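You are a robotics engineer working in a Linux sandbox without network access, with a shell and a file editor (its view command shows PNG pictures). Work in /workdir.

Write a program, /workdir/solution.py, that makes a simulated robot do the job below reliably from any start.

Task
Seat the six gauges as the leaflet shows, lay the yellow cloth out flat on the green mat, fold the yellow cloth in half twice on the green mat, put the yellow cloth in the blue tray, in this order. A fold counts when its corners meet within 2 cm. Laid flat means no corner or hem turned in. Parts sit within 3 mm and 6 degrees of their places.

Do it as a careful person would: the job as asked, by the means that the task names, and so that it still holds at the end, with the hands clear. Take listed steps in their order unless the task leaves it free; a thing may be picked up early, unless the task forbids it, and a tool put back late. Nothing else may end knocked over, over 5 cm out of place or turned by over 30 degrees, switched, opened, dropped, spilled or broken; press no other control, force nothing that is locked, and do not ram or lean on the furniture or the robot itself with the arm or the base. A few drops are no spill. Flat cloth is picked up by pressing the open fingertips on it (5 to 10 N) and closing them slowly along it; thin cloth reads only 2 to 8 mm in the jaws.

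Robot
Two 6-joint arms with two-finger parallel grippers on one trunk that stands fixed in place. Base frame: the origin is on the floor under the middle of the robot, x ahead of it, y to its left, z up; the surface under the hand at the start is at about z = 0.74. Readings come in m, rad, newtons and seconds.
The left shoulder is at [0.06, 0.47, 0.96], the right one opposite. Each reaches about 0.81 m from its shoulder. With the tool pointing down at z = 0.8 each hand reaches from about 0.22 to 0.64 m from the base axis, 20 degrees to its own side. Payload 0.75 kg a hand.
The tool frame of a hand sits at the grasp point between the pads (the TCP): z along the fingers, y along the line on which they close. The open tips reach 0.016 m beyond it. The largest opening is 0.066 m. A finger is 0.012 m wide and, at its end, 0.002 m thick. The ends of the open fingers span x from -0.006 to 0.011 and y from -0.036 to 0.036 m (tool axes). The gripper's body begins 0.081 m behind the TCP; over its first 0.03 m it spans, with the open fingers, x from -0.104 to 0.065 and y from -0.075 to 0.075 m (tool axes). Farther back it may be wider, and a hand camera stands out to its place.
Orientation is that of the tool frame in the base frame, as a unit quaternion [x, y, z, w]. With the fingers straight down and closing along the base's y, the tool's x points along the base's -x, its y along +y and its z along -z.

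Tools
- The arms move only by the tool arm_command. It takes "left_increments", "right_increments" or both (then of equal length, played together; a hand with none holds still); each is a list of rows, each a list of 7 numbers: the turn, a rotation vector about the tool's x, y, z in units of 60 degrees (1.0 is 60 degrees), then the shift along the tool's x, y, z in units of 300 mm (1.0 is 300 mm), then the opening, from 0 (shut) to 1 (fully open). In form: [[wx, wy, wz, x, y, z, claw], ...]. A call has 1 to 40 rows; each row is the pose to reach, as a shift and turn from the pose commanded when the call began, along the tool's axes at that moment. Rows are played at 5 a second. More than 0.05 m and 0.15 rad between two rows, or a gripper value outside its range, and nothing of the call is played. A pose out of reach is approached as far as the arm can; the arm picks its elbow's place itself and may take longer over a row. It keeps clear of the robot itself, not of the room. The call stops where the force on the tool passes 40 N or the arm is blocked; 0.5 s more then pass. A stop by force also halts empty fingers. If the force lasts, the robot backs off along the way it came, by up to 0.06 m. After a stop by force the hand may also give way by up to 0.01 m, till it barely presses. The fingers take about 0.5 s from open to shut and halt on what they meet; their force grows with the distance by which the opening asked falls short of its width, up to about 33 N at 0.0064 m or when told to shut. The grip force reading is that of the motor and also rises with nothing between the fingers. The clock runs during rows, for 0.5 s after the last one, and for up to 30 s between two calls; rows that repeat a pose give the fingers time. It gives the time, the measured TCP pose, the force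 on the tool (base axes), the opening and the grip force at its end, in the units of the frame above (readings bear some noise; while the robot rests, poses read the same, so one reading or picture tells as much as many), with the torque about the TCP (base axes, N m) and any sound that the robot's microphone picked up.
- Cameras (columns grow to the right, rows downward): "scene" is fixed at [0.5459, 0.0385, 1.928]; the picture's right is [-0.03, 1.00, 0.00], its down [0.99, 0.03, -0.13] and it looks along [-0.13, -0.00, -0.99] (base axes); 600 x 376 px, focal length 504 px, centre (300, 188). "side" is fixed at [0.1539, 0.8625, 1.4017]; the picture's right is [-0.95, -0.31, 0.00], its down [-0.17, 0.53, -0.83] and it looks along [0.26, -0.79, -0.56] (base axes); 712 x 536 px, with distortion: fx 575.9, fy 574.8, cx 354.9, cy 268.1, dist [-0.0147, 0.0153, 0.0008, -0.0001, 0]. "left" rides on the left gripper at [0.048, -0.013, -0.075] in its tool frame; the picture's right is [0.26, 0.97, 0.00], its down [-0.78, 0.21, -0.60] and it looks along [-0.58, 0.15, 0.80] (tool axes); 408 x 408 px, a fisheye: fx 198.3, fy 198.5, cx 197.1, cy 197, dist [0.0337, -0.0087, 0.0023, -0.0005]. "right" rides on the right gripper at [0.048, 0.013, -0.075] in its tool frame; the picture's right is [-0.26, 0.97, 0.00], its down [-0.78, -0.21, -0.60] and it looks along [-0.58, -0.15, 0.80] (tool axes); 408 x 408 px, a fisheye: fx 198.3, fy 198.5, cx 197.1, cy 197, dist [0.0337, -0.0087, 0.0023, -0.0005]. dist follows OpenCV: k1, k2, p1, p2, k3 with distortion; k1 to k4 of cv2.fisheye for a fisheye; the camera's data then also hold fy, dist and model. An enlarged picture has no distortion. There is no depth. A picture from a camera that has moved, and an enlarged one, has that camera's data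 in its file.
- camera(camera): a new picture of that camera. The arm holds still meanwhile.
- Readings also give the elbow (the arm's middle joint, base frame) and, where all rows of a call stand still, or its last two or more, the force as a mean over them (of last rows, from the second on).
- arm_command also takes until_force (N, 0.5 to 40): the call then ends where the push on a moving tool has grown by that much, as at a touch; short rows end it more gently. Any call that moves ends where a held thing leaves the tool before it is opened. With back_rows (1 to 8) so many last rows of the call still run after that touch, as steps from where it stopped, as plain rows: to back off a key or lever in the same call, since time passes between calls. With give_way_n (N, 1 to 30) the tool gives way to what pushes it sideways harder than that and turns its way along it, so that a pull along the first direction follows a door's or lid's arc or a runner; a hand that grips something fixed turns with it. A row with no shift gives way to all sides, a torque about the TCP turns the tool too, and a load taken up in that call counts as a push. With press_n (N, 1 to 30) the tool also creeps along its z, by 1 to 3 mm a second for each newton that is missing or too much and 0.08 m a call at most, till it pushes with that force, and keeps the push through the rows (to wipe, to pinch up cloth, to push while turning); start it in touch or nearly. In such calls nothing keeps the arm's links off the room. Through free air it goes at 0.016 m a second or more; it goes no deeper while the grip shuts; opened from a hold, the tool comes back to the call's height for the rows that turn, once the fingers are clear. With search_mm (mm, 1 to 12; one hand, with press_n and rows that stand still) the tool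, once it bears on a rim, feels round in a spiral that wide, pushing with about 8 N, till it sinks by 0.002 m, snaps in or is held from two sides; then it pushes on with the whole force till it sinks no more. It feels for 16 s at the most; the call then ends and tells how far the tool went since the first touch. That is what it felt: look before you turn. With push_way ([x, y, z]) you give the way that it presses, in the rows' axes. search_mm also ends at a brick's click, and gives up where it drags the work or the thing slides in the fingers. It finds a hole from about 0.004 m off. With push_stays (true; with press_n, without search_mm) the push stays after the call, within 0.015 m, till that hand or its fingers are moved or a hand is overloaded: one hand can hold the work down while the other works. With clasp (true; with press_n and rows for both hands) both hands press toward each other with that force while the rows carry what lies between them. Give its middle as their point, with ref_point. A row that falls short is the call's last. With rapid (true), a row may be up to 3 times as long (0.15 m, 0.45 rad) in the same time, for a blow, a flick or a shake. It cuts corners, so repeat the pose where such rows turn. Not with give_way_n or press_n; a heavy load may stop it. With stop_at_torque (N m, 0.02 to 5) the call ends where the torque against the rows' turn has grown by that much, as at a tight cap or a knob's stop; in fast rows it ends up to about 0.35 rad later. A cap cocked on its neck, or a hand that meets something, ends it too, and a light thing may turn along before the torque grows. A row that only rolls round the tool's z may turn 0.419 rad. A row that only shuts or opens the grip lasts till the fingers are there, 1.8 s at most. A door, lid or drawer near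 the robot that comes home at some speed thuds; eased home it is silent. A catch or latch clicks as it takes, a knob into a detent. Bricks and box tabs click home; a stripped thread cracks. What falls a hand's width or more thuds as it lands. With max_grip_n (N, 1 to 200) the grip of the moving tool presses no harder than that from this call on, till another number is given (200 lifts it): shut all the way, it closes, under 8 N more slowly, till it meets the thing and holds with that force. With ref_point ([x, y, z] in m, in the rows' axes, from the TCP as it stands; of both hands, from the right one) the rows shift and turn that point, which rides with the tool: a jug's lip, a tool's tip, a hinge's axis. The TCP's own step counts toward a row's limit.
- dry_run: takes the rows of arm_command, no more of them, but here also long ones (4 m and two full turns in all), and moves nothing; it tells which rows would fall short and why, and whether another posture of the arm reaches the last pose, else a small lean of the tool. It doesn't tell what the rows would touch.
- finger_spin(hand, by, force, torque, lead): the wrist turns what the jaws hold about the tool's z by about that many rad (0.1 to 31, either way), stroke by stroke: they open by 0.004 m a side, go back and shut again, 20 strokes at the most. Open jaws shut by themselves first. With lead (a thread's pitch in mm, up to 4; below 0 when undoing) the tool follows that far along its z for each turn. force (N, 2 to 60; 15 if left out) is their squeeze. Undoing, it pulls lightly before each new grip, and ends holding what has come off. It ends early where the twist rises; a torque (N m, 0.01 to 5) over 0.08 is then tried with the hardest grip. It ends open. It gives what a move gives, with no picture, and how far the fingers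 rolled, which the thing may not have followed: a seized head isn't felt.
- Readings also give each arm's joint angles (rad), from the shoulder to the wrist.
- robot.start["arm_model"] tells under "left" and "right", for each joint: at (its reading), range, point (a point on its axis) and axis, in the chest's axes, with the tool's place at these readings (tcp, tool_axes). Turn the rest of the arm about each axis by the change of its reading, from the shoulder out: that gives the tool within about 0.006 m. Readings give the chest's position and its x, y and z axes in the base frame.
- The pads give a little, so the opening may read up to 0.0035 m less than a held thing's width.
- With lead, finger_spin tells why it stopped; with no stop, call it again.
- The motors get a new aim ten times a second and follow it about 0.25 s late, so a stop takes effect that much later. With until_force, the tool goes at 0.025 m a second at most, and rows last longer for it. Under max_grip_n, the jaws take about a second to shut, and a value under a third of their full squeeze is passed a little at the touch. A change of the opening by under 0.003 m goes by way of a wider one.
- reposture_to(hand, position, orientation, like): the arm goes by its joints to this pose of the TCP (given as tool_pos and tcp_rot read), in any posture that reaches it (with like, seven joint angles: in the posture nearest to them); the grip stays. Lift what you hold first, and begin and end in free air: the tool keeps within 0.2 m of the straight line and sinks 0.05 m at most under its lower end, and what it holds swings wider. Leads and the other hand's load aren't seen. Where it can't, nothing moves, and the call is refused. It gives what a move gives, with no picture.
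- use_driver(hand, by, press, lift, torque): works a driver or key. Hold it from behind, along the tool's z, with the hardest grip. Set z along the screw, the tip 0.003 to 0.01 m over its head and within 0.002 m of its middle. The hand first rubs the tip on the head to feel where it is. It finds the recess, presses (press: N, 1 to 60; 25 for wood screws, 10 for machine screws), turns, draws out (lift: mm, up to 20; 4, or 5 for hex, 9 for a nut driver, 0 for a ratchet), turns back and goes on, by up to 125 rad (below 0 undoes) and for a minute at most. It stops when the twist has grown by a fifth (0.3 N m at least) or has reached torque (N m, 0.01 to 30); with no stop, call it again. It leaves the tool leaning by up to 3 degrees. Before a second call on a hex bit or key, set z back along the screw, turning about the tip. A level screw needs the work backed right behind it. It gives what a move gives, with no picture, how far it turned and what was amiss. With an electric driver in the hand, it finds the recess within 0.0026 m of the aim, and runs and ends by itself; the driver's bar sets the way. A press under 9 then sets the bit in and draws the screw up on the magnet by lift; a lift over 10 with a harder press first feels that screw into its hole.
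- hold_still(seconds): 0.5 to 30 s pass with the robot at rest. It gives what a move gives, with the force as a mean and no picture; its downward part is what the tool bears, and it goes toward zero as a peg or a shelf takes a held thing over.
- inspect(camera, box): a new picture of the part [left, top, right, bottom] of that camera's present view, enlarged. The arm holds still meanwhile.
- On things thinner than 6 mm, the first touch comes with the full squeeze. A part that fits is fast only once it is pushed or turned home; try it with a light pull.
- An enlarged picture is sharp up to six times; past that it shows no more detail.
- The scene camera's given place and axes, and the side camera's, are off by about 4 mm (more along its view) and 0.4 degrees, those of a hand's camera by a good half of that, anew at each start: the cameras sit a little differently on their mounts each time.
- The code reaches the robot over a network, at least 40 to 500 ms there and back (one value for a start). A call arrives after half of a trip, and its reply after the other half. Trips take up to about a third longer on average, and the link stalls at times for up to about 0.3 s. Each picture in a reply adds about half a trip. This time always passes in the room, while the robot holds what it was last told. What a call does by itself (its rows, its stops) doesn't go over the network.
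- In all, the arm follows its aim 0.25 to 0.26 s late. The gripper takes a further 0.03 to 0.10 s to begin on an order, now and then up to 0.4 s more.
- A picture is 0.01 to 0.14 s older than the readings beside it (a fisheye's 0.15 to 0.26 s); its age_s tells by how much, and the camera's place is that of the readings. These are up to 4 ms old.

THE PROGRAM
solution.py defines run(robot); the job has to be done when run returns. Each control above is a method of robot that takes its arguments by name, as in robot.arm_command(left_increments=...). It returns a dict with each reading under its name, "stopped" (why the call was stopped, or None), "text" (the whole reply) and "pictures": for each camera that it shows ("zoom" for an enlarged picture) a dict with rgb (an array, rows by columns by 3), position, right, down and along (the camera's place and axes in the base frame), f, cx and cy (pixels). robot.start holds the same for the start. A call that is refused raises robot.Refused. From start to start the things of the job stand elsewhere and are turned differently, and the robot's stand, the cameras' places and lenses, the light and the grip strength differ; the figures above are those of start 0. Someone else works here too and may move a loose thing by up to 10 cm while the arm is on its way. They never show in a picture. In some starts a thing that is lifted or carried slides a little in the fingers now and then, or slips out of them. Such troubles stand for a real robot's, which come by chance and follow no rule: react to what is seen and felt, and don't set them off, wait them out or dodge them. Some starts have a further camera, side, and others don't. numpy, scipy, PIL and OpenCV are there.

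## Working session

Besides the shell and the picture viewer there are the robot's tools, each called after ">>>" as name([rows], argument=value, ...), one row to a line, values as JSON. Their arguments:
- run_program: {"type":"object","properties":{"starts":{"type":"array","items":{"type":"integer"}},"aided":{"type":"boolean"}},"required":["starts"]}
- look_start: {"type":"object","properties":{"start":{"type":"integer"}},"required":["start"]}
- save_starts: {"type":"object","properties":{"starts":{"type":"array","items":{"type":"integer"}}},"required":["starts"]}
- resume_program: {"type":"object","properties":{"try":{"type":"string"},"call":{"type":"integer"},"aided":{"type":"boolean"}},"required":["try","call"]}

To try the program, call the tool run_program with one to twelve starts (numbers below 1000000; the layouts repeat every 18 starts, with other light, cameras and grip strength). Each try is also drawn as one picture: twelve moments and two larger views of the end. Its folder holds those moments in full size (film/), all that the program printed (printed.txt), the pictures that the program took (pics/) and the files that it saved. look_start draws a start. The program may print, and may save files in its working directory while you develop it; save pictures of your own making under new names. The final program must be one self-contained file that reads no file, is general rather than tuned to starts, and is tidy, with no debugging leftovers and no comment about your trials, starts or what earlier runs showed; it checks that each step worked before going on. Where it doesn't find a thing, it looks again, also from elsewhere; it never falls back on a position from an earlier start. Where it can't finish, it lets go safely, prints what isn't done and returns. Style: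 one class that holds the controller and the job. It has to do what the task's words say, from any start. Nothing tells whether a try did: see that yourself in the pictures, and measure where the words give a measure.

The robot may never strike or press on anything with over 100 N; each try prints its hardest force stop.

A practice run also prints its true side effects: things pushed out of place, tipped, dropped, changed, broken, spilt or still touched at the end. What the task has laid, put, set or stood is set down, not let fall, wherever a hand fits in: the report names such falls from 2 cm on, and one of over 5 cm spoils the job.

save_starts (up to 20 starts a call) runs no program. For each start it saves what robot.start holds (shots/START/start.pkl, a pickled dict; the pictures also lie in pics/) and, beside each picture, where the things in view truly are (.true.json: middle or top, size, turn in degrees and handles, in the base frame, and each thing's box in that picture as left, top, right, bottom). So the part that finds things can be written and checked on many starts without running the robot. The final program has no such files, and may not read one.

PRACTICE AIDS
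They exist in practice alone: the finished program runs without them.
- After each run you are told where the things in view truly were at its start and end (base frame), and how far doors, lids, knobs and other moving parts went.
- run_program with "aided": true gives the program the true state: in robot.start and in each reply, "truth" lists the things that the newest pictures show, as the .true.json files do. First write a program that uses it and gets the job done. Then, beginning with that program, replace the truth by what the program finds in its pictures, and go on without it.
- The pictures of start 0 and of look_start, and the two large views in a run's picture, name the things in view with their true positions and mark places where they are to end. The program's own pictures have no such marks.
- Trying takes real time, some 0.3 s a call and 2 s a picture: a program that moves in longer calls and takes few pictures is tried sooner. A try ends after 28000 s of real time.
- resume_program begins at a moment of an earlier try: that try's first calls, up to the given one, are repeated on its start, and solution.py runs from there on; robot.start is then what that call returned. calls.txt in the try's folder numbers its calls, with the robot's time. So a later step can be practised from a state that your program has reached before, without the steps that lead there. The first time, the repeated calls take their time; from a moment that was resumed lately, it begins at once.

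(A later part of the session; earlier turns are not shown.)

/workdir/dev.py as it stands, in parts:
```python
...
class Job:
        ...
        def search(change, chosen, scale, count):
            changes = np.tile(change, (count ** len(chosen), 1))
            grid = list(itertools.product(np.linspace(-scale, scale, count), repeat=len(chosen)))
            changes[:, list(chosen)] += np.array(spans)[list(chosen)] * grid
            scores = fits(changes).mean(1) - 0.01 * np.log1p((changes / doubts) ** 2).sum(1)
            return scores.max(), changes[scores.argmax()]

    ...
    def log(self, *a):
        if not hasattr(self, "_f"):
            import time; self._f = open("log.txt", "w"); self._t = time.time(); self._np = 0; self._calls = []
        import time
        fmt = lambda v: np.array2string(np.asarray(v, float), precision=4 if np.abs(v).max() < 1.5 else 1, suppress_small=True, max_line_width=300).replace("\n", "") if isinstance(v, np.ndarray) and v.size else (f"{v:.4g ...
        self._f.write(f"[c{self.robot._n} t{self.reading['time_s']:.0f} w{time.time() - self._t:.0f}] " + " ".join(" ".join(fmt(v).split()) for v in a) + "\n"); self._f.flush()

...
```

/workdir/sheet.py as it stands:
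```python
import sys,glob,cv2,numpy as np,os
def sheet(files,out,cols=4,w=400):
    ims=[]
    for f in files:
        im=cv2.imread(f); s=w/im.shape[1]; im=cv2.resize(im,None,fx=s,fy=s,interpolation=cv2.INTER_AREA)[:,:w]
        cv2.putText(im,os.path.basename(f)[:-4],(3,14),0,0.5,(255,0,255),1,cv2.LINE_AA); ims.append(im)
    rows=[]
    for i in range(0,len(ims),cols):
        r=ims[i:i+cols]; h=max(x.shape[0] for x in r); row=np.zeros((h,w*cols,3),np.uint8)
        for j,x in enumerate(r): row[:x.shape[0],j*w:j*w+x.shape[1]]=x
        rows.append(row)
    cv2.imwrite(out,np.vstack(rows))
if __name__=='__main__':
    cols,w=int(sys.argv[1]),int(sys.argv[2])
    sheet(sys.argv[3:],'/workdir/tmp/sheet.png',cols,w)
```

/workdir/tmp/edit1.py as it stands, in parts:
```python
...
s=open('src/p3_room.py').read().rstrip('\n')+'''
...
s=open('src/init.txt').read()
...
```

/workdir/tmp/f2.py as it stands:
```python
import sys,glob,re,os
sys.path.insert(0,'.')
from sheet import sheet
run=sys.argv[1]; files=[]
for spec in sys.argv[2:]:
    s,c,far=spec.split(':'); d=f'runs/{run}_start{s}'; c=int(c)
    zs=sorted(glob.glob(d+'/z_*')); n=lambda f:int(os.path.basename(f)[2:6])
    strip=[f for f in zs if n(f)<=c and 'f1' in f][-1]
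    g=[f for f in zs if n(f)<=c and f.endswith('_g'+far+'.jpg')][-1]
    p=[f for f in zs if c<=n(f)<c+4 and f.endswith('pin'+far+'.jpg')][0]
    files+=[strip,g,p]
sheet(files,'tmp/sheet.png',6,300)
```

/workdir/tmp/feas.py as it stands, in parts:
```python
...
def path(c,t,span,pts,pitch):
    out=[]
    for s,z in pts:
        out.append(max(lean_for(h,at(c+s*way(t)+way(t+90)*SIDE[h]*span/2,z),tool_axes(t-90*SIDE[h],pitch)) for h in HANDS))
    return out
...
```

View /workdir/tmp/sheet.png

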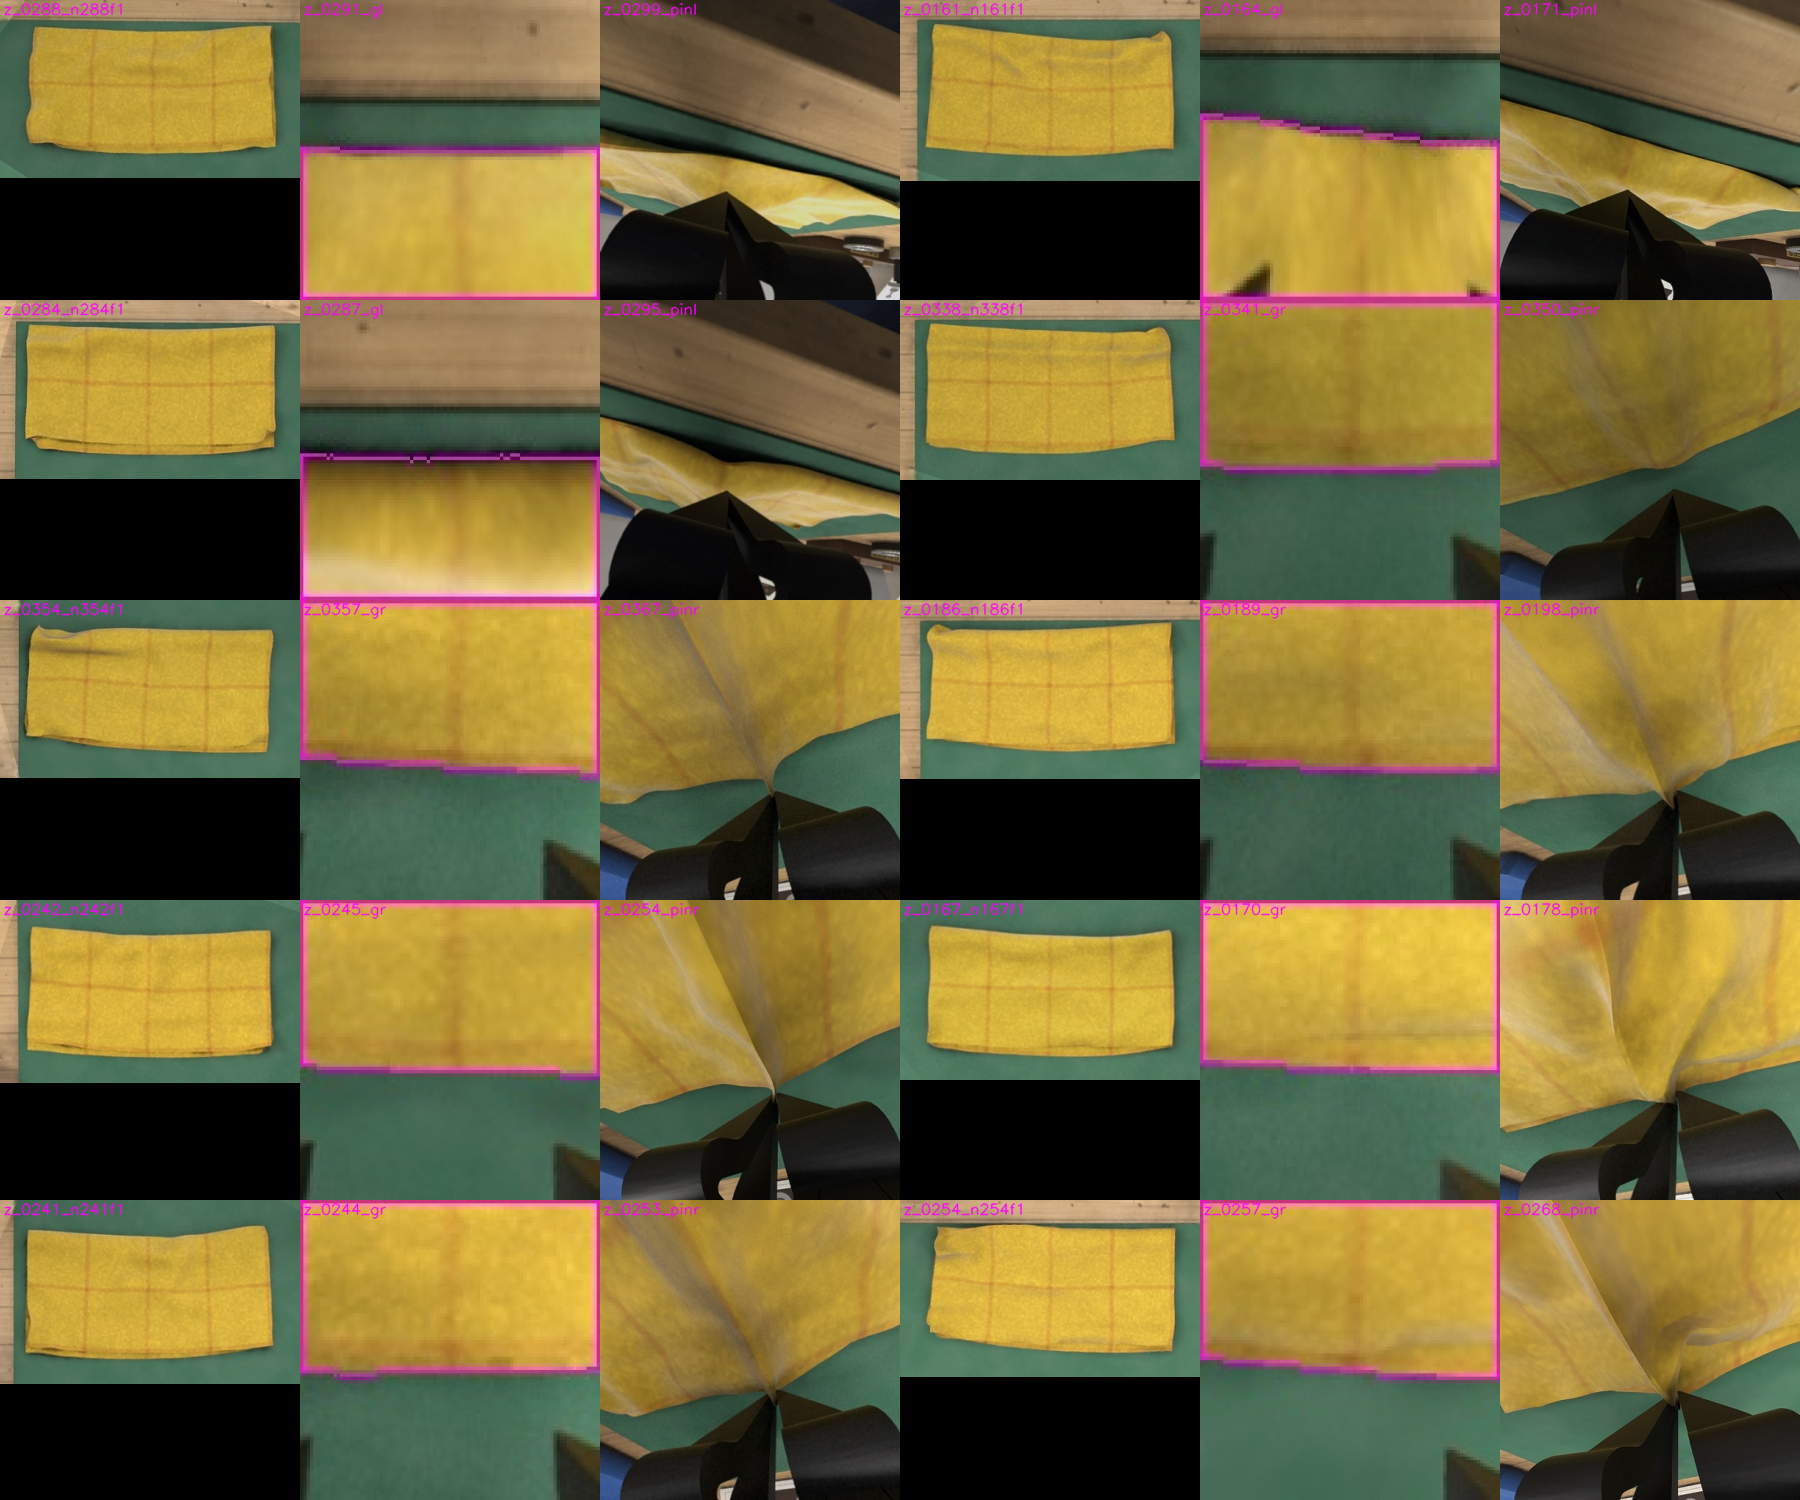

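```bash
cd /workdir; cat > tmp/f2s.py <<'E'
import glob,re,sys
for d in sorted(glob.glob('runs/*')):
    r=int(d[5:8])
    if r<134: continue
    try: L=open(d+'/log.txt').read().split('\n')
    except: continue
    for i,l in enumerate(L):
        if re.search(r'PINCH \d',l):
            back=L[max(0,i-45):i]; nxt=L[i:i+75]
            g=lambda pat,ls:[re.sub(r'^\[.*?\] ','',x) for x in ls if pat in x]
            off=g('OFFSETS',back)[-1:] ; bias=g('BIAS',L[:i])[-1:]
            mv=[x for x in back if ' mv 5 ' in x and 'press_n' in x][-1:]
            e=re.findall(r' e\[(.*?)\]',mv[0]) if mv else ''
            gap=g('GAP ',[x for x in back if 'TRUEGAP' not in x])[-1:]
            far='r' if gap and gap[0].split()[2]=='44' else 'l'
            res=(g('TRUEGAP',nxt)+g('TROUBLE',nxt))[:1]
            print(d[5:].replace('_start','/'),far,l.split('PINCH')[1],'|',off[0].split('] [')[0][8:] if off else '','| b',bias[0].split('] [')[-1] if bias else '','|',*e,'|',res[0][:28] if res else '')
E
python3 tmp/f2s.py
```

```text
137/77 l  2.4 | [-1. -1. -1. -1. | b  | 1.0,0.7,-5.1 2.1,2.7,-1.3 | 
138/79 r  2.5 | [-2. -2. -2. -3. | b  | 2.9,-2.2,-3.6 0.1,1.7,-4.7 | 
139/77 l  2.4 2.2 | [-1. -1. -1. -1. | b  | 0.2,-0.1,-5.3 3.6,2.3,-1.3 | 
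140/77 l  2.2 2.2 | [-1. -1. -1. -1. | b  | -0.1,-0.4,-5.0 3.1,1.7,-1.4 | 
141/79 r  2.1 2.1 | [-1. -2. -2. -3. | b  | 2.6,-1.0,-4.0 1.1,2.3,-4.7 | 
142/77 l  1.9 2.4 | [-1. -1. -1. -1. | b  | 0.3,-0.0,-5.1 3.0,1.1,-1.2 | 
143/77 l  2.4 10.1 | [-1. -1. -1. -1. | b  | -0.3,-0.5,-4.2 3.4,0.5,-1.3 | 
144/79 r  2.5 1.9 | [-1. -2. -2. -3. | b  | 3.0,-1.6,-3.9 0.6,3.5,-4.5 | 
145/79 r  2.1 1.9 | [-1. -2. -2. -3. | b  | 2.9,-1.1,-3.7 0.7,2.9,-4.3 | 
146/77 l  2.4 2.4 | [7. 8. 7. 9. | b  | -1.2,0.6,-3.8 2.0,2.8,-1.4 | 
147/77 l  3.4 10.1 | [-1. -1. -1. -1. | b  | -0.3,-0.3,-5.2 3.6,1.4,-1.3 | 
148/79 r  2.3 2.1 | [7. 6. 5. 6. | b  | 5.2,-4.1,-1.9 -0.2,5.1,-3.0 | 
149/79 r  2.1 6.1 | [-1. -2. -2. -3. | b  | 3.9,-3.2,-4.0 0.4,3.6,-4.6 | 
150/77 l  2.4 6.7 | [ 8. 8. 9. 10. | b  | -1.0,0.4,-3.9 1.3,3.0,-2.3 | 
151/77 l  2.4 1.9 | [6. 6. 6. 8. | b  | -0.7,0.2,-3.6 0.7,3.0,-2.3 | 
152/79 r  1.7 2.3 | [7. 6. 5. 7. | b  | 3.3,-3.1,-3.6 -0.4,4.9,-3.4 | 
157/84 l  2.5 2.2 | [7. 5. 5. 5. | b  0.8 -2.5] | -0.6,1.0,-4.1 3.2,3.2,0.6 | TRUEGAP 0 False False 149 14
157/84 l  2.5 2.2 | [6. 7. 8. 5. | b -2.5 2.5] | 3.0,-3.5,-5.1 2.9,-2.6,0.6 | TRUEGAP 0 True False 37 34
157/86 l  0.0 2.2 | [ 9. 10. 9. 6. | b  0.8 -2.5] | 2.6,-1.3,-3.4 5.1,1.9,1.0 | TROUBLE the left hand does n
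157/86 l  2.2 2.2 | [9. 8. 8. 3. | b  2.3 -2.5] | 1.0,-0.8,-3.3 6.4,1.6,1.3 | TRUEGAP 0 True False 14 14
157/87 r  3.2 2.4 | [6. 6. 6. 6. | b -1.5 -2.2] | 4.3,1.2,-3.2 2.4,4.1,-3.7 | TRUEGAP 0 True False 21 16
157/89 r  2.1 1.6 | [7. 5. 7. 7. | b -2.5 -2.5] | 4.0,0.7,-2.8 2.2,6.5,-3.2 | TRUEGAP 0 True False 31 29
157/90 r  5.5 2.3 | [6. 4. 6. 5. | b -2.5 1.5] | 4.6,-4.7,-3.8 2.1,3.5,-3.0 | TRUEGAP 0 True False 23 22
157/91 l  0.0 2.2 | [5. 6. 7. 9. | b -2.5 -2.2] | 0.4,0.5,-2.7 3.8,-1.2,-1.5 | TROUBLE the left hand does n
157/91 l  2.2 2.2 | [7. 4. 5. 6. | b  0.8 -2.5] | 1.4,-1.1,-2.8 6.5,3.3,-2.0 | TRUEGAP 0 True False 18 17
157/92 r  1.8 2.4 | [9. 6. 4. 7. | b -0.7 -2.5] | 2.5,-2.3,-3.4 1.4,2.5,-3.0 | TRUEGAP 0 True False 25 24
157/93 r  8.7 2.3 | [6. 7. 6. 6. | b  2.5 -2.2] | 3.1,0.7,-3.2 1.6,4.0,-1.8 | TRUEGAP 0 True False 14 12
157/94 r  1.9 2.4 | [7. 7. 7. 3. | b -2.5 2.3] | 2.6,-1.2,-3.4 0.1,2.5,-3.6 | TRUEGAP 0 True False 34 33
157/95 l  1.9 2.2 | [4. 6. 4. 5. | b 2.3 2.5] | 1.5,-5.3,-2.8 4.0,-0.2,-2.4 | TRUEGAP 0 True False 43 43
162/100 r  2.4 0.4 | [6. 6. 6. 5. | b  0. -2.5] | 2.7,0.2,0.1 2.4,3.1,-2.4 | TROUBLE the right hand does 
162/100 r  2.4 0.8 | [5. 7. 6. 6. | b  0.8 -2.2] | 3.9,-0.8,0.0 2.1,2.1,-2.5 | TROUBLE the right hand does 
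162/100 r  2.0 0.0 | [4. 5. 4. 2. | b  1.5 -2.2] | 2.7,-0.3,-2.2 3.4,3.8,-2.1 | TROUBLE the right hand does 
162/101 r  0.0 1.6 | [4. 5. 7. 6. | b 2.5 2.5] | 2.2,0.7,-5.0 3.6,2.7,-2.9 | TROUBLE the left hand does n
162/101 r  2.5 2.2 | [2. 5. 6. 7. | b 1.5 2.5] | 3.0,0.2,-5.1 1.5,3.8,-3.0 | TRUEGAP 0 False False 53 52
162/102 l  2.4 2.7 | [7. 9. 7. 2. | b  1.5 -2.5] | 3.9,-2.0,-2.0 4.2,-0.9,-0.8 | TRUEGAP 0 True False 19 18
162/102 l  2.0 2.0 | [6. 5. 6. 6. | b 2.3 2.5] | 0.5,-2.2,-2.2 3.4,-0.7,-1.2 | TRUEGAP 0 True False 19 17
162/103 r  2.2 2.6 | [5. 7. 6. 4. | b -2.5 0. ] | 4.4,-0.4,-1.9 2.7,3.1,-2.5 | TRUEGAP 0 True False 27 26
162/103 r  1.9 1.9 | [6. 7. 2. 1. | b  0.8 -2.5] | 2.3,-0.5,-1.4 0.8,5.0,-2.7 | TRUEGAP 0 True False 22 22
162/104 l  0.0 2.2 | [6. 5. 7. 8. | b  2.3 -2.5] | 3.4,-1.9,-2.4 4.5,2.3,0.7 | TROUBLE the left hand does n
162/104 l  1.3 2.2 | [2. 5. 5. 3. | b  2.5 -2.2] | 2.9,-3.0,-2.5 5.1,2.6,0.4 | TRUEGAP 0 True False 23 17
162/105 r  1.6 8.2 | [ 6. 9. 10. 11. | b -1.5 2.5] | 1.8,0.2,-3.7 2.0,4.7,-3.1 | TRUEGAP 0 True False 28 25
162/106 l  2.2 0.0 | [ 6. 9. 11. 5. | b -2.5 1.5] | 2.1,-3.7,-2.0 3.8,-0.0,-1.2 | TROUBLE the right hand does 
162/106 l  2.2 2.0 | [5. 5. 6. 5. | b -2.5 2.3] | 2.4,-2.1,-2.4 3.6,1.5,-0.8 | TRUEGAP 0 True False 45 38
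162/106 l  1.3 6.5 | [3. 6. 5. 2. | b 2.3 2.5] | 3.6,-3.1,-2.6 3.3,-0.1,-1.1 | TRUEGAP 0 True False 24 14
162/107 r  2.2 1.6 | [9. 8. 6. 8. | b  2.5 -2.2] | 4.6,-1.8,0.4 2.0,3.5,-2.9 | TRUEGAP 0 True False 12 11
162/97 r  2.0 8.7 | [8. 8. 5. 4. | b -0.7 -2.5] | 2.4,0.5,-3.2 1.7,3.8,-2.3 | TRUEGAP 0 True False 24 19
162/97 r  3.5 2.0 | [3. 2. 5. 6. | b 2.3 2.3] | 6.2,-2.9,-3.4 1.4,3.4,-2.7 | TRUEGAP 0 True False 33 33
162/97 r  1.7 0.6 | [8. 5. 5. 7. | b 1.5 2.5] | 2.6,0.0,-3.5 1.3,3.5,-2.6 | TROUBLE the right hand does 
162/98 r  2.4 2.0 | [5. 7. 6. 5. | b 2.5 2.5] | 4.3,-1.4,-4.6 1.4,3.5,-2.8 | TRUEGAP 0 True False 50 50
162/99 r  2.0 0.0 | [7. 6. 3. 1. | b -2.5 2.5] | 3.6,-0.8,-2.5 2.0,3.1,-2.2 | TROUBLE the right hand does 
162/99 r  6.6 2.3 | [4. 4. 7. 7. | b -2.5 2.5] | 1.6,-1.7,-2.3 3.0,3.4,-2.1 | TRUEGAP 0 True False 19 16
163/108 r  2.8 2.4 | [0. 3. 6. 6. | b -2.5 -2.5] | 3.5,-0.4,-2.3 3.5,1.5,-2.7 | TRUEGAP 0 True False 34 31
163/111 r  0.0 1.6 | [ 5. 5. 6. -2. | b -2.5 2.5] | 1.0,-0.5,-2.9 1.6,2.7,-2.0 | TRUEGAP 0 False False 83 83
163/112 r  0.0 2.2 | [0. 3. 4. 7. | b -2.5 -1.5] | 3.7,4.4,-13.8 -2.9,3.2,-20.5 | TRUEGAP 0 True False 38 37
163/112 r  2.2 0.0 | [1. 6. 7. 4. | b -2.5 -2.5] | 3.2,0.4,-3.9 3.7,4.1,-2.4 | TROUBLE the right hand does 
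163/114 r  2.0 0.0 | [7. 7. 7. 1. | b  2.5 -2.5] | 3.0,1.2,-1.8 2.3,3.6,-2.4 | TRUEGAP 0 True False 70 70
163/115 r  2.2 2.2 | [ 6. 5. 2. -1. | b  2.5 -1.5] | 4.0,-1.2,-1.0 1.8,3.5,-5.8 | TRUEGAP 0 True False 16 12
163/116 r  2.0 0.8 | [4. 5. 5. 0. | b  0.8 -2.5] | 1.5,-0.0,-3.0 1.4,2.9,-2.7 | TROUBLE stopped in row 12 (r
163/117 r  2.0 1.4 | [3. 5. 6. 7. | b -2.5 -2.5] | 4.0,-1.5,-2.5 2.6,4.8,-2.0 | TRUEGAP 0 False False 149 14
163/118 r  0.0 2.1 | [4. 6. 7. 6. | b -2.5 -2.5] | 2.4,-2.5,-3.6 1.5,2.1,-3.4 | TROUBLE a pose is out of rea
163/119 r  3.2 2.4 | [3. 7. 6. 3. | b -0.7 -2.5] | 2.3,-2.9,-4.0 1.2,3.1,-3.0 | TRUEGAP 0 False False 43 43
```

```bash
cd /workdir; ls -lt exp | head -50 | awk '{print $8,$9}' | tr '\n' ' '; python3 tmp/f2.py 162 101:659:r 106:419:l 97:538:r 98:664:r 103:377:r 105:353:r 102:595:l 104:644:l 103:662:r 106:656:l
```

```text
  15:07 e69.py 14:01 e68.py 13:22 e67.py 13:22 common.py 12:57 e66.py 12:27 e65.py 12:27 f2.py 12:12 e64.py 11:42 e61.py 11:38 e59.py 10:54 e60.py 10:23 e63.py 10:20 e62.py 09:52 e58.py 09:23 e57.py 09:15 e56.py 08:59 e55.py 08:49 e54.py 08:40 e53.py 08:34 e52.py 08:29 e51.py 08:22 e50.py 08:16 e49.py 08:09 e48.py 07:45 e47.py 07:41 e46.py 07:38 e45.py 07:34 e44.py 07:30 e43.py 07:12 e42.py 07:03 e41.py 07:00 e40.py 06:10 e38.py 06:03 e35.py 06:00 e37.py 05:52 e36.py 05:35 e34.py 05:21 e33.py 05:16 e32.py 05:04 e31.py 04:44 e30.py 04:38 e28.py 04:11 common_old.py 04:06 e29.py 03:46 e27.py 03:43 e26.py 03:16 e25.py 02:23 e24.py 02:18 e23.py 
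```

View /workdir/tmp/sheet.png

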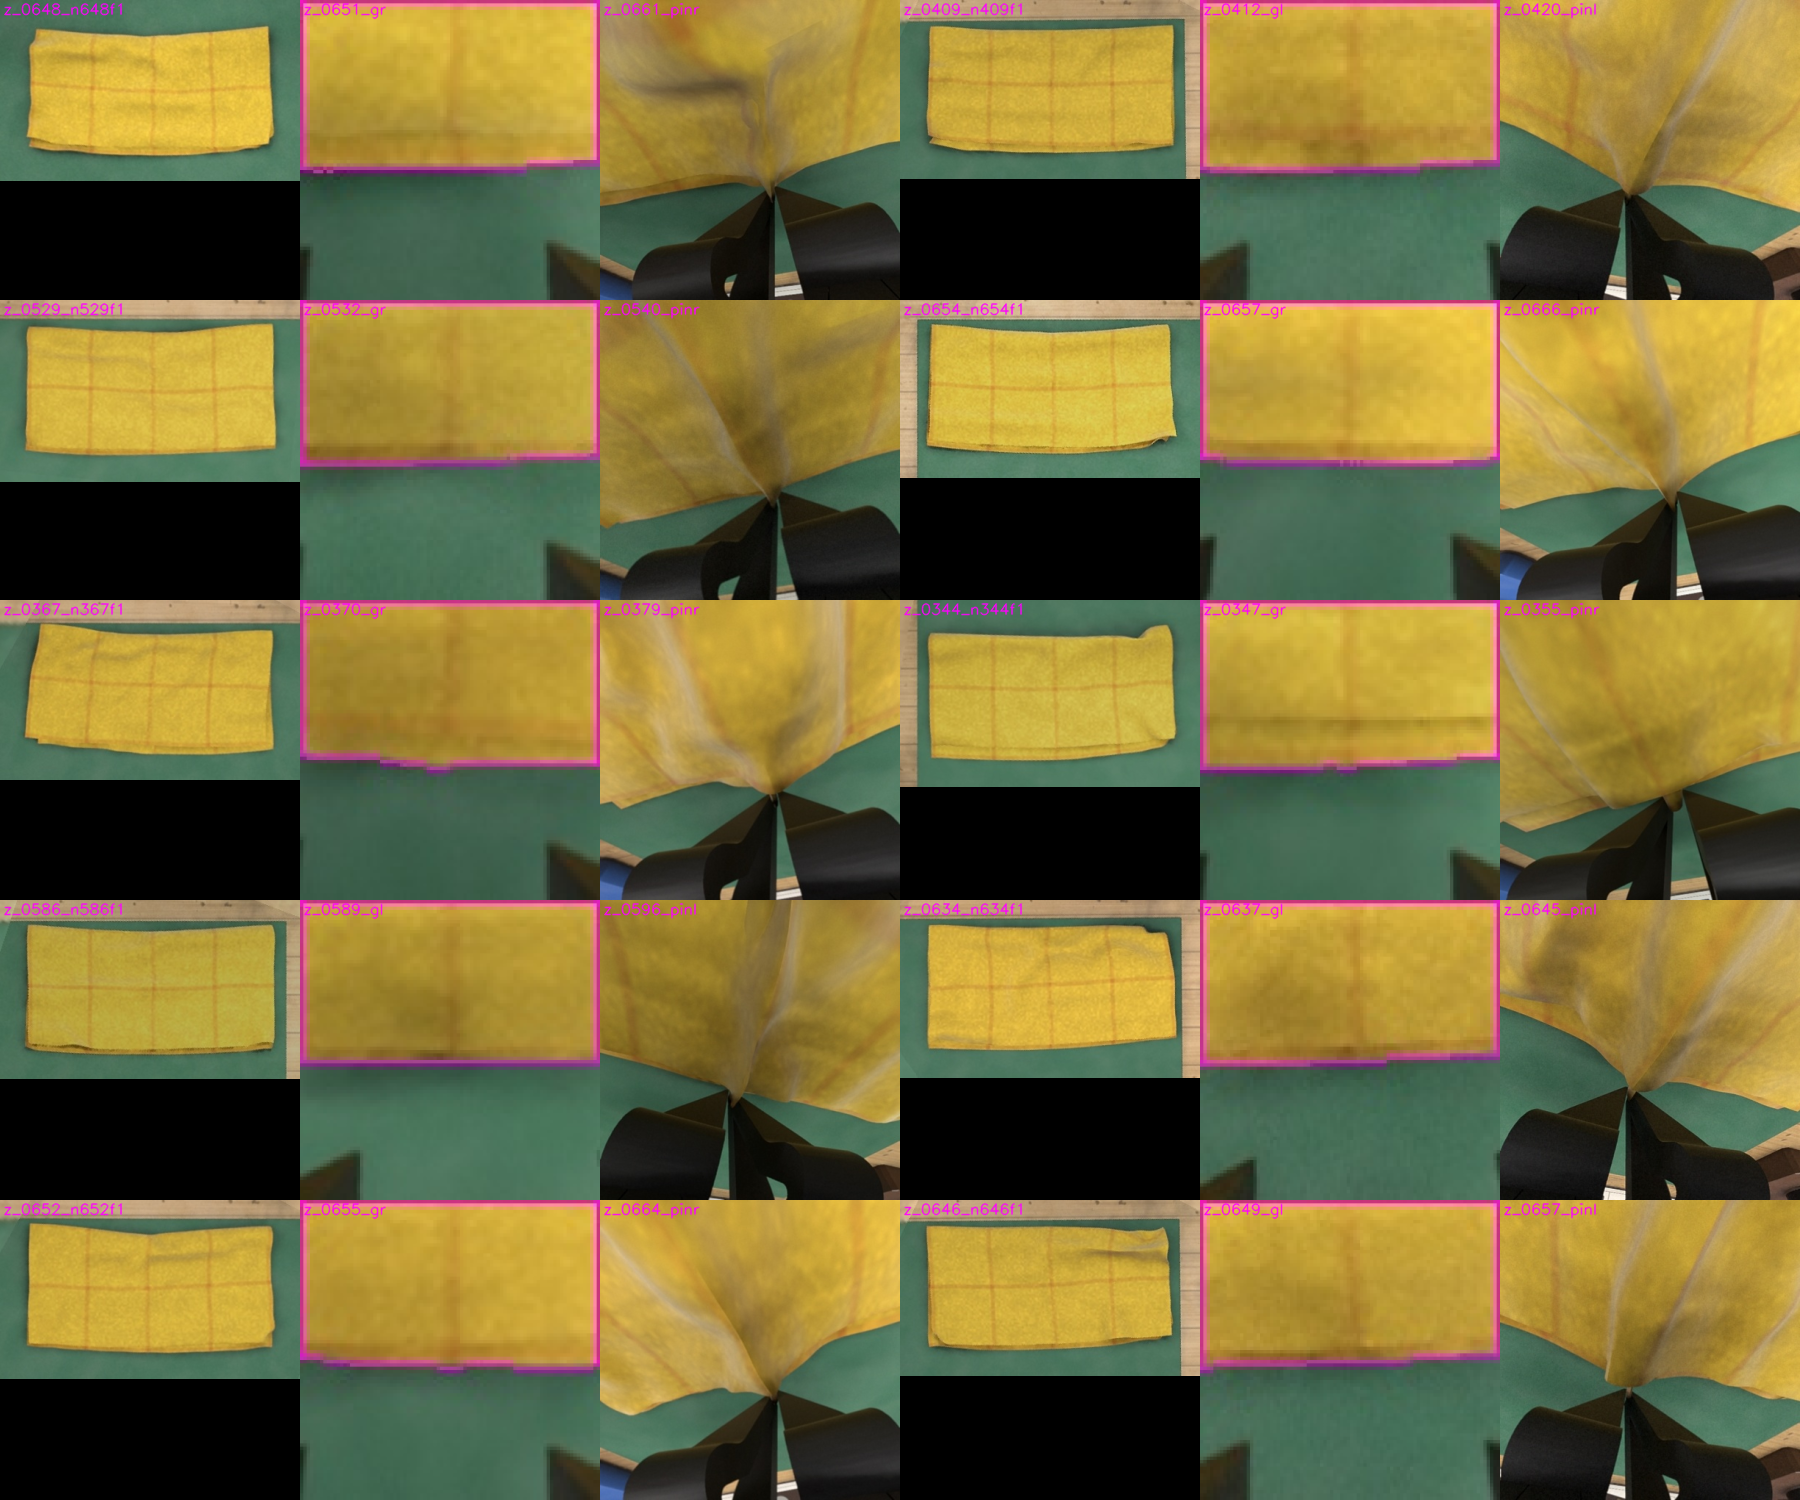

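```bash
cd /workdir; cat > tmp/f2k.py <<'E'
import glob,re,sys,os,numpy as np
sys.path.insert(0,'.')
from sheet import sheet
files=[]
for d in sorted(glob.glob('runs/*')):
    r=int(d[5:8])
    if r<157: continue
    try: L=open(d+'/log.txt').read().split('\n')
    except: continue
    for i,l in enumerate(L):
        if re.search(r'PINCH \d',l) and min(map(float,l.split('PINCH')[1].split()))>0.9:
            nxt=L[i:i+60]; g=lambda pat:[x for x in nxt if pat in x][:1]
            if not g('TRUEGAP'): continue
            K=lambda s:np.array(eval('['+s[0].split(' ',6)[6].replace('] [','],[')+']'))
            p,h=K(g('K pinched')),K(g('K hanging'))
            o=np.lexsort((p[:,2],p[:,1]>p[:,1].mean()))
            print(d[5:].replace('_start','/'),l.split('PINCH')[1],'gap',g('TRUEGAP')[0].split()[-2],'P',' '.join('(%d %d %d)'%tuple(a) for a in p[o]-[p[:,0].mean(),p[:,1].mean(),0]),'H',' '.join('(%d %d %d)'%tuple(a) for a in h[o]-[h[:,0].mean(),h[:,1].mean(),0]))
            c=int(re.match(r'\[c(\d+)',g('TRUEGAP')[0])[1]); f=glob.glob(d+'/z_%04d_n*'%c)
            if int(g('TRUEGAP')[0].split()[-2])>=27: files+=f
sheet(files,'tmp/sheet.png',5,330)
E
python3 tmp/f2k.py
```

```text
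157/84  2.5 2.2 gap 149 P (0 -132 6) (-9 -138 11) (2 147 7) (7 123 11) H (69 42 33) (-27 -67 4) (-61 -26 4) (19 52 32)
157/84  2.5 2.2 gap 37 P (-2 -128 1) (-11 -129 13) (13 129 1) (0 128 4) H (-2 -12 29) (27 -16 27) (-10 22 21) (-15 6 20)
157/86  2.2 2.2 gap 14 P (5 -130 1) (-6 -132 3) (6 130 8) (-5 132 8) H (17 -2 30) (16 -14 30) (-15 11 22) (-17 4 20)
157/87  3.2 2.4 gap 21 P (13 -124 4) (2 -122 13) (-12 128 5) (-4 119 10) H (-7 -8 14) (-19 -11 26) (15 9 26) (11 10 24)
157/89  2.1 1.6 gap 31 P (-1 -122 4) (8 -130 5) (3 121 1) (-11 131 3) H (-36 -17 15) (-8 -9 9) (12 1 52) (31 25 52)
157/90  5.5 2.3 gap 23 P (-1 -129 3) (7 -123 11) (2 129 2) (-8 124 5) H (-12 -12 22) (-12 -15 24) (12 10 22) (13 17 23)
157/91  2.2 2.2 gap 18 P (6 -128 1) (-3 -133 6) (8 131 4) (-12 130 12) H (9 -1 22) (17 -3 23) (-9 8 16) (-18 -3 18)
157/92  1.8 2.4 gap 25 P (0 -132 6) (5 -130 9) (5 128 4) (-11 134 7) H (-20 -20 22) (-13 -19 24) (12 12 27) (21 27 37)
157/93  8.7 2.3 gap 14 P (11 -124 1) (5 -128 2) (-3 126 2) (-13 126 5) H (0 -8 19) (-20 -14 17) (10 6 21) (11 15 22)
157/94  1.9 2.4 gap 34 P (11 -119 11) (3 -125 11) (0 121 6) (-13 123 8) H (-13 -15 23) (-26 -1 15) (23 3 45) (15 13 39)
157/95  1.9 2.2 gap 43 P (12 -121 1) (2 -123 6) (-7 118 10) (-8 126 13) H (14 10 34) (19 8 38) (-12 -11 15) (-22 -8 5)
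162/101  2.5 2.2 gap 53 P (-1 -123 11) (-15 -124 22) (5 119 9) (11 128 15) H (-3 2 8) (-54 -15 17) (20 -1 61) (37 14 58)
162/102  2.4 2.7 gap 19 P (-2 -131 1) (-4 -132 6) (7 130 6) (0 133 7) H (4 -8 18) (14 -12 16) (-5 10 10) (-12 9 12)
162/102  2.0 2.0 gap 19 P (4 -129 4) (-4 -125 10) (2 130 1) (-2 124 6) H (13 -6 21) (20 -11 26) (-12 9 20) (-21 8 20)
162/103  2.2 2.6 gap 27 P (-4 -138 3) (5 -121 3) (4 134 1) (-4 126 6) H (-23 -12 5) (-9 -21 24) (18 11 26) (15 21 40)
162/103  1.9 1.9 gap 22 P (16 -122 1) (12 -125 5) (-23 121 4) (-5 125 5) H (4 -6 16) (-18 -25 20) (6 20 23) (8 11 14)
162/104  1.3 2.2 gap 23 P (-6 -126 6) (-14 -126 8) (14 124 1) (6 129 7) H (9 -10 25) (7 -16 29) (-1 13 19) (-15 14 20)
162/105  1.6 8.2 gap 28 P (17 -125 1) (0 -129 3) (-6 120 11) (-10 134 15) H (6 -9 13) (-22 -16 14) (5 16 44) (11 9 40)
162/106  2.2 2.0 gap 45 P (-3 -128 10) (-12 -122 22) (8 126 6) (7 124 8) H (16 -1 41) (31 -11 45) (-17 5 4) (-29 7 1)
162/106  1.3 6.5 gap 24 P (6 -130 6) (-9 -115 16) (2 118 9) (1 127 12) H (6 -2 19) (28 -18 30) (-11 8 28) (-24 12 20)
162/107  2.2 1.6 gap 12 P (8 -129 2) (-6 -129 5) (6 128 4) (-8 130 5) H (-5 -10 21) (-11 -7 24) (-3 0 22) (20 17 31)
162/97  2.0 8.7 gap 24 P (13 -126 1) (-10 -131 7) (-12 130 2) (9 126 3) H (-3 -8 16) (-23 -5 8) (8 11 38) (17 3 36)
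162/97  3.5 2.0 gap 33 P (4 -125 2) (-2 -120 14) (2 121 6) (-3 125 11) H (-3 9 1) (-26 -13 22) (9 -6 29) (19 11 29)
162/98  2.4 2.0 gap 50 P (1 -129 4) (2 -117 6) (1 116 3) (-4 131 10) H (-18 5 1) (-11 0 20) (11 -5 47) (19 0 33)
162/99  6.6 2.3 gap 19 P (-1 -128 6) (5 -126 9) (2 126 1) (-5 127 3) H (-6 -10 16) (1 -6 14) (4 5 14) (0 11 15)
163/108  2.8 2.4 gap 34 P (14 -126 2) (7 -128 5) (-9 125 6) (-12 128 11) H (1 -17 28) (-24 -24 31) (9 15 33) (14 25 35)
163/115  2.2 2.2 gap 16 P (-6 -113 9) (-5 -120 12) (10 115 6) (1 119 7) H (-16 -6 28) (-20 -18 25) (6 -5 36) (29 30 44)
163/117  2.0 1.4 gap 149 P (8 -125 1) (0 -142 1) (5 127 3) (-13 140 11) H (26 -25 4) (-35 -24 7) (68 -19 36) (-59 70 1)
163/119  3.2 2.4 gap 43 P (-7 -129 5) (-2 -126 7) (7 126 7) (1 128 8) H (-24 -4 5) (-23 -4 5) (17 2 39) (29 6 50)
```

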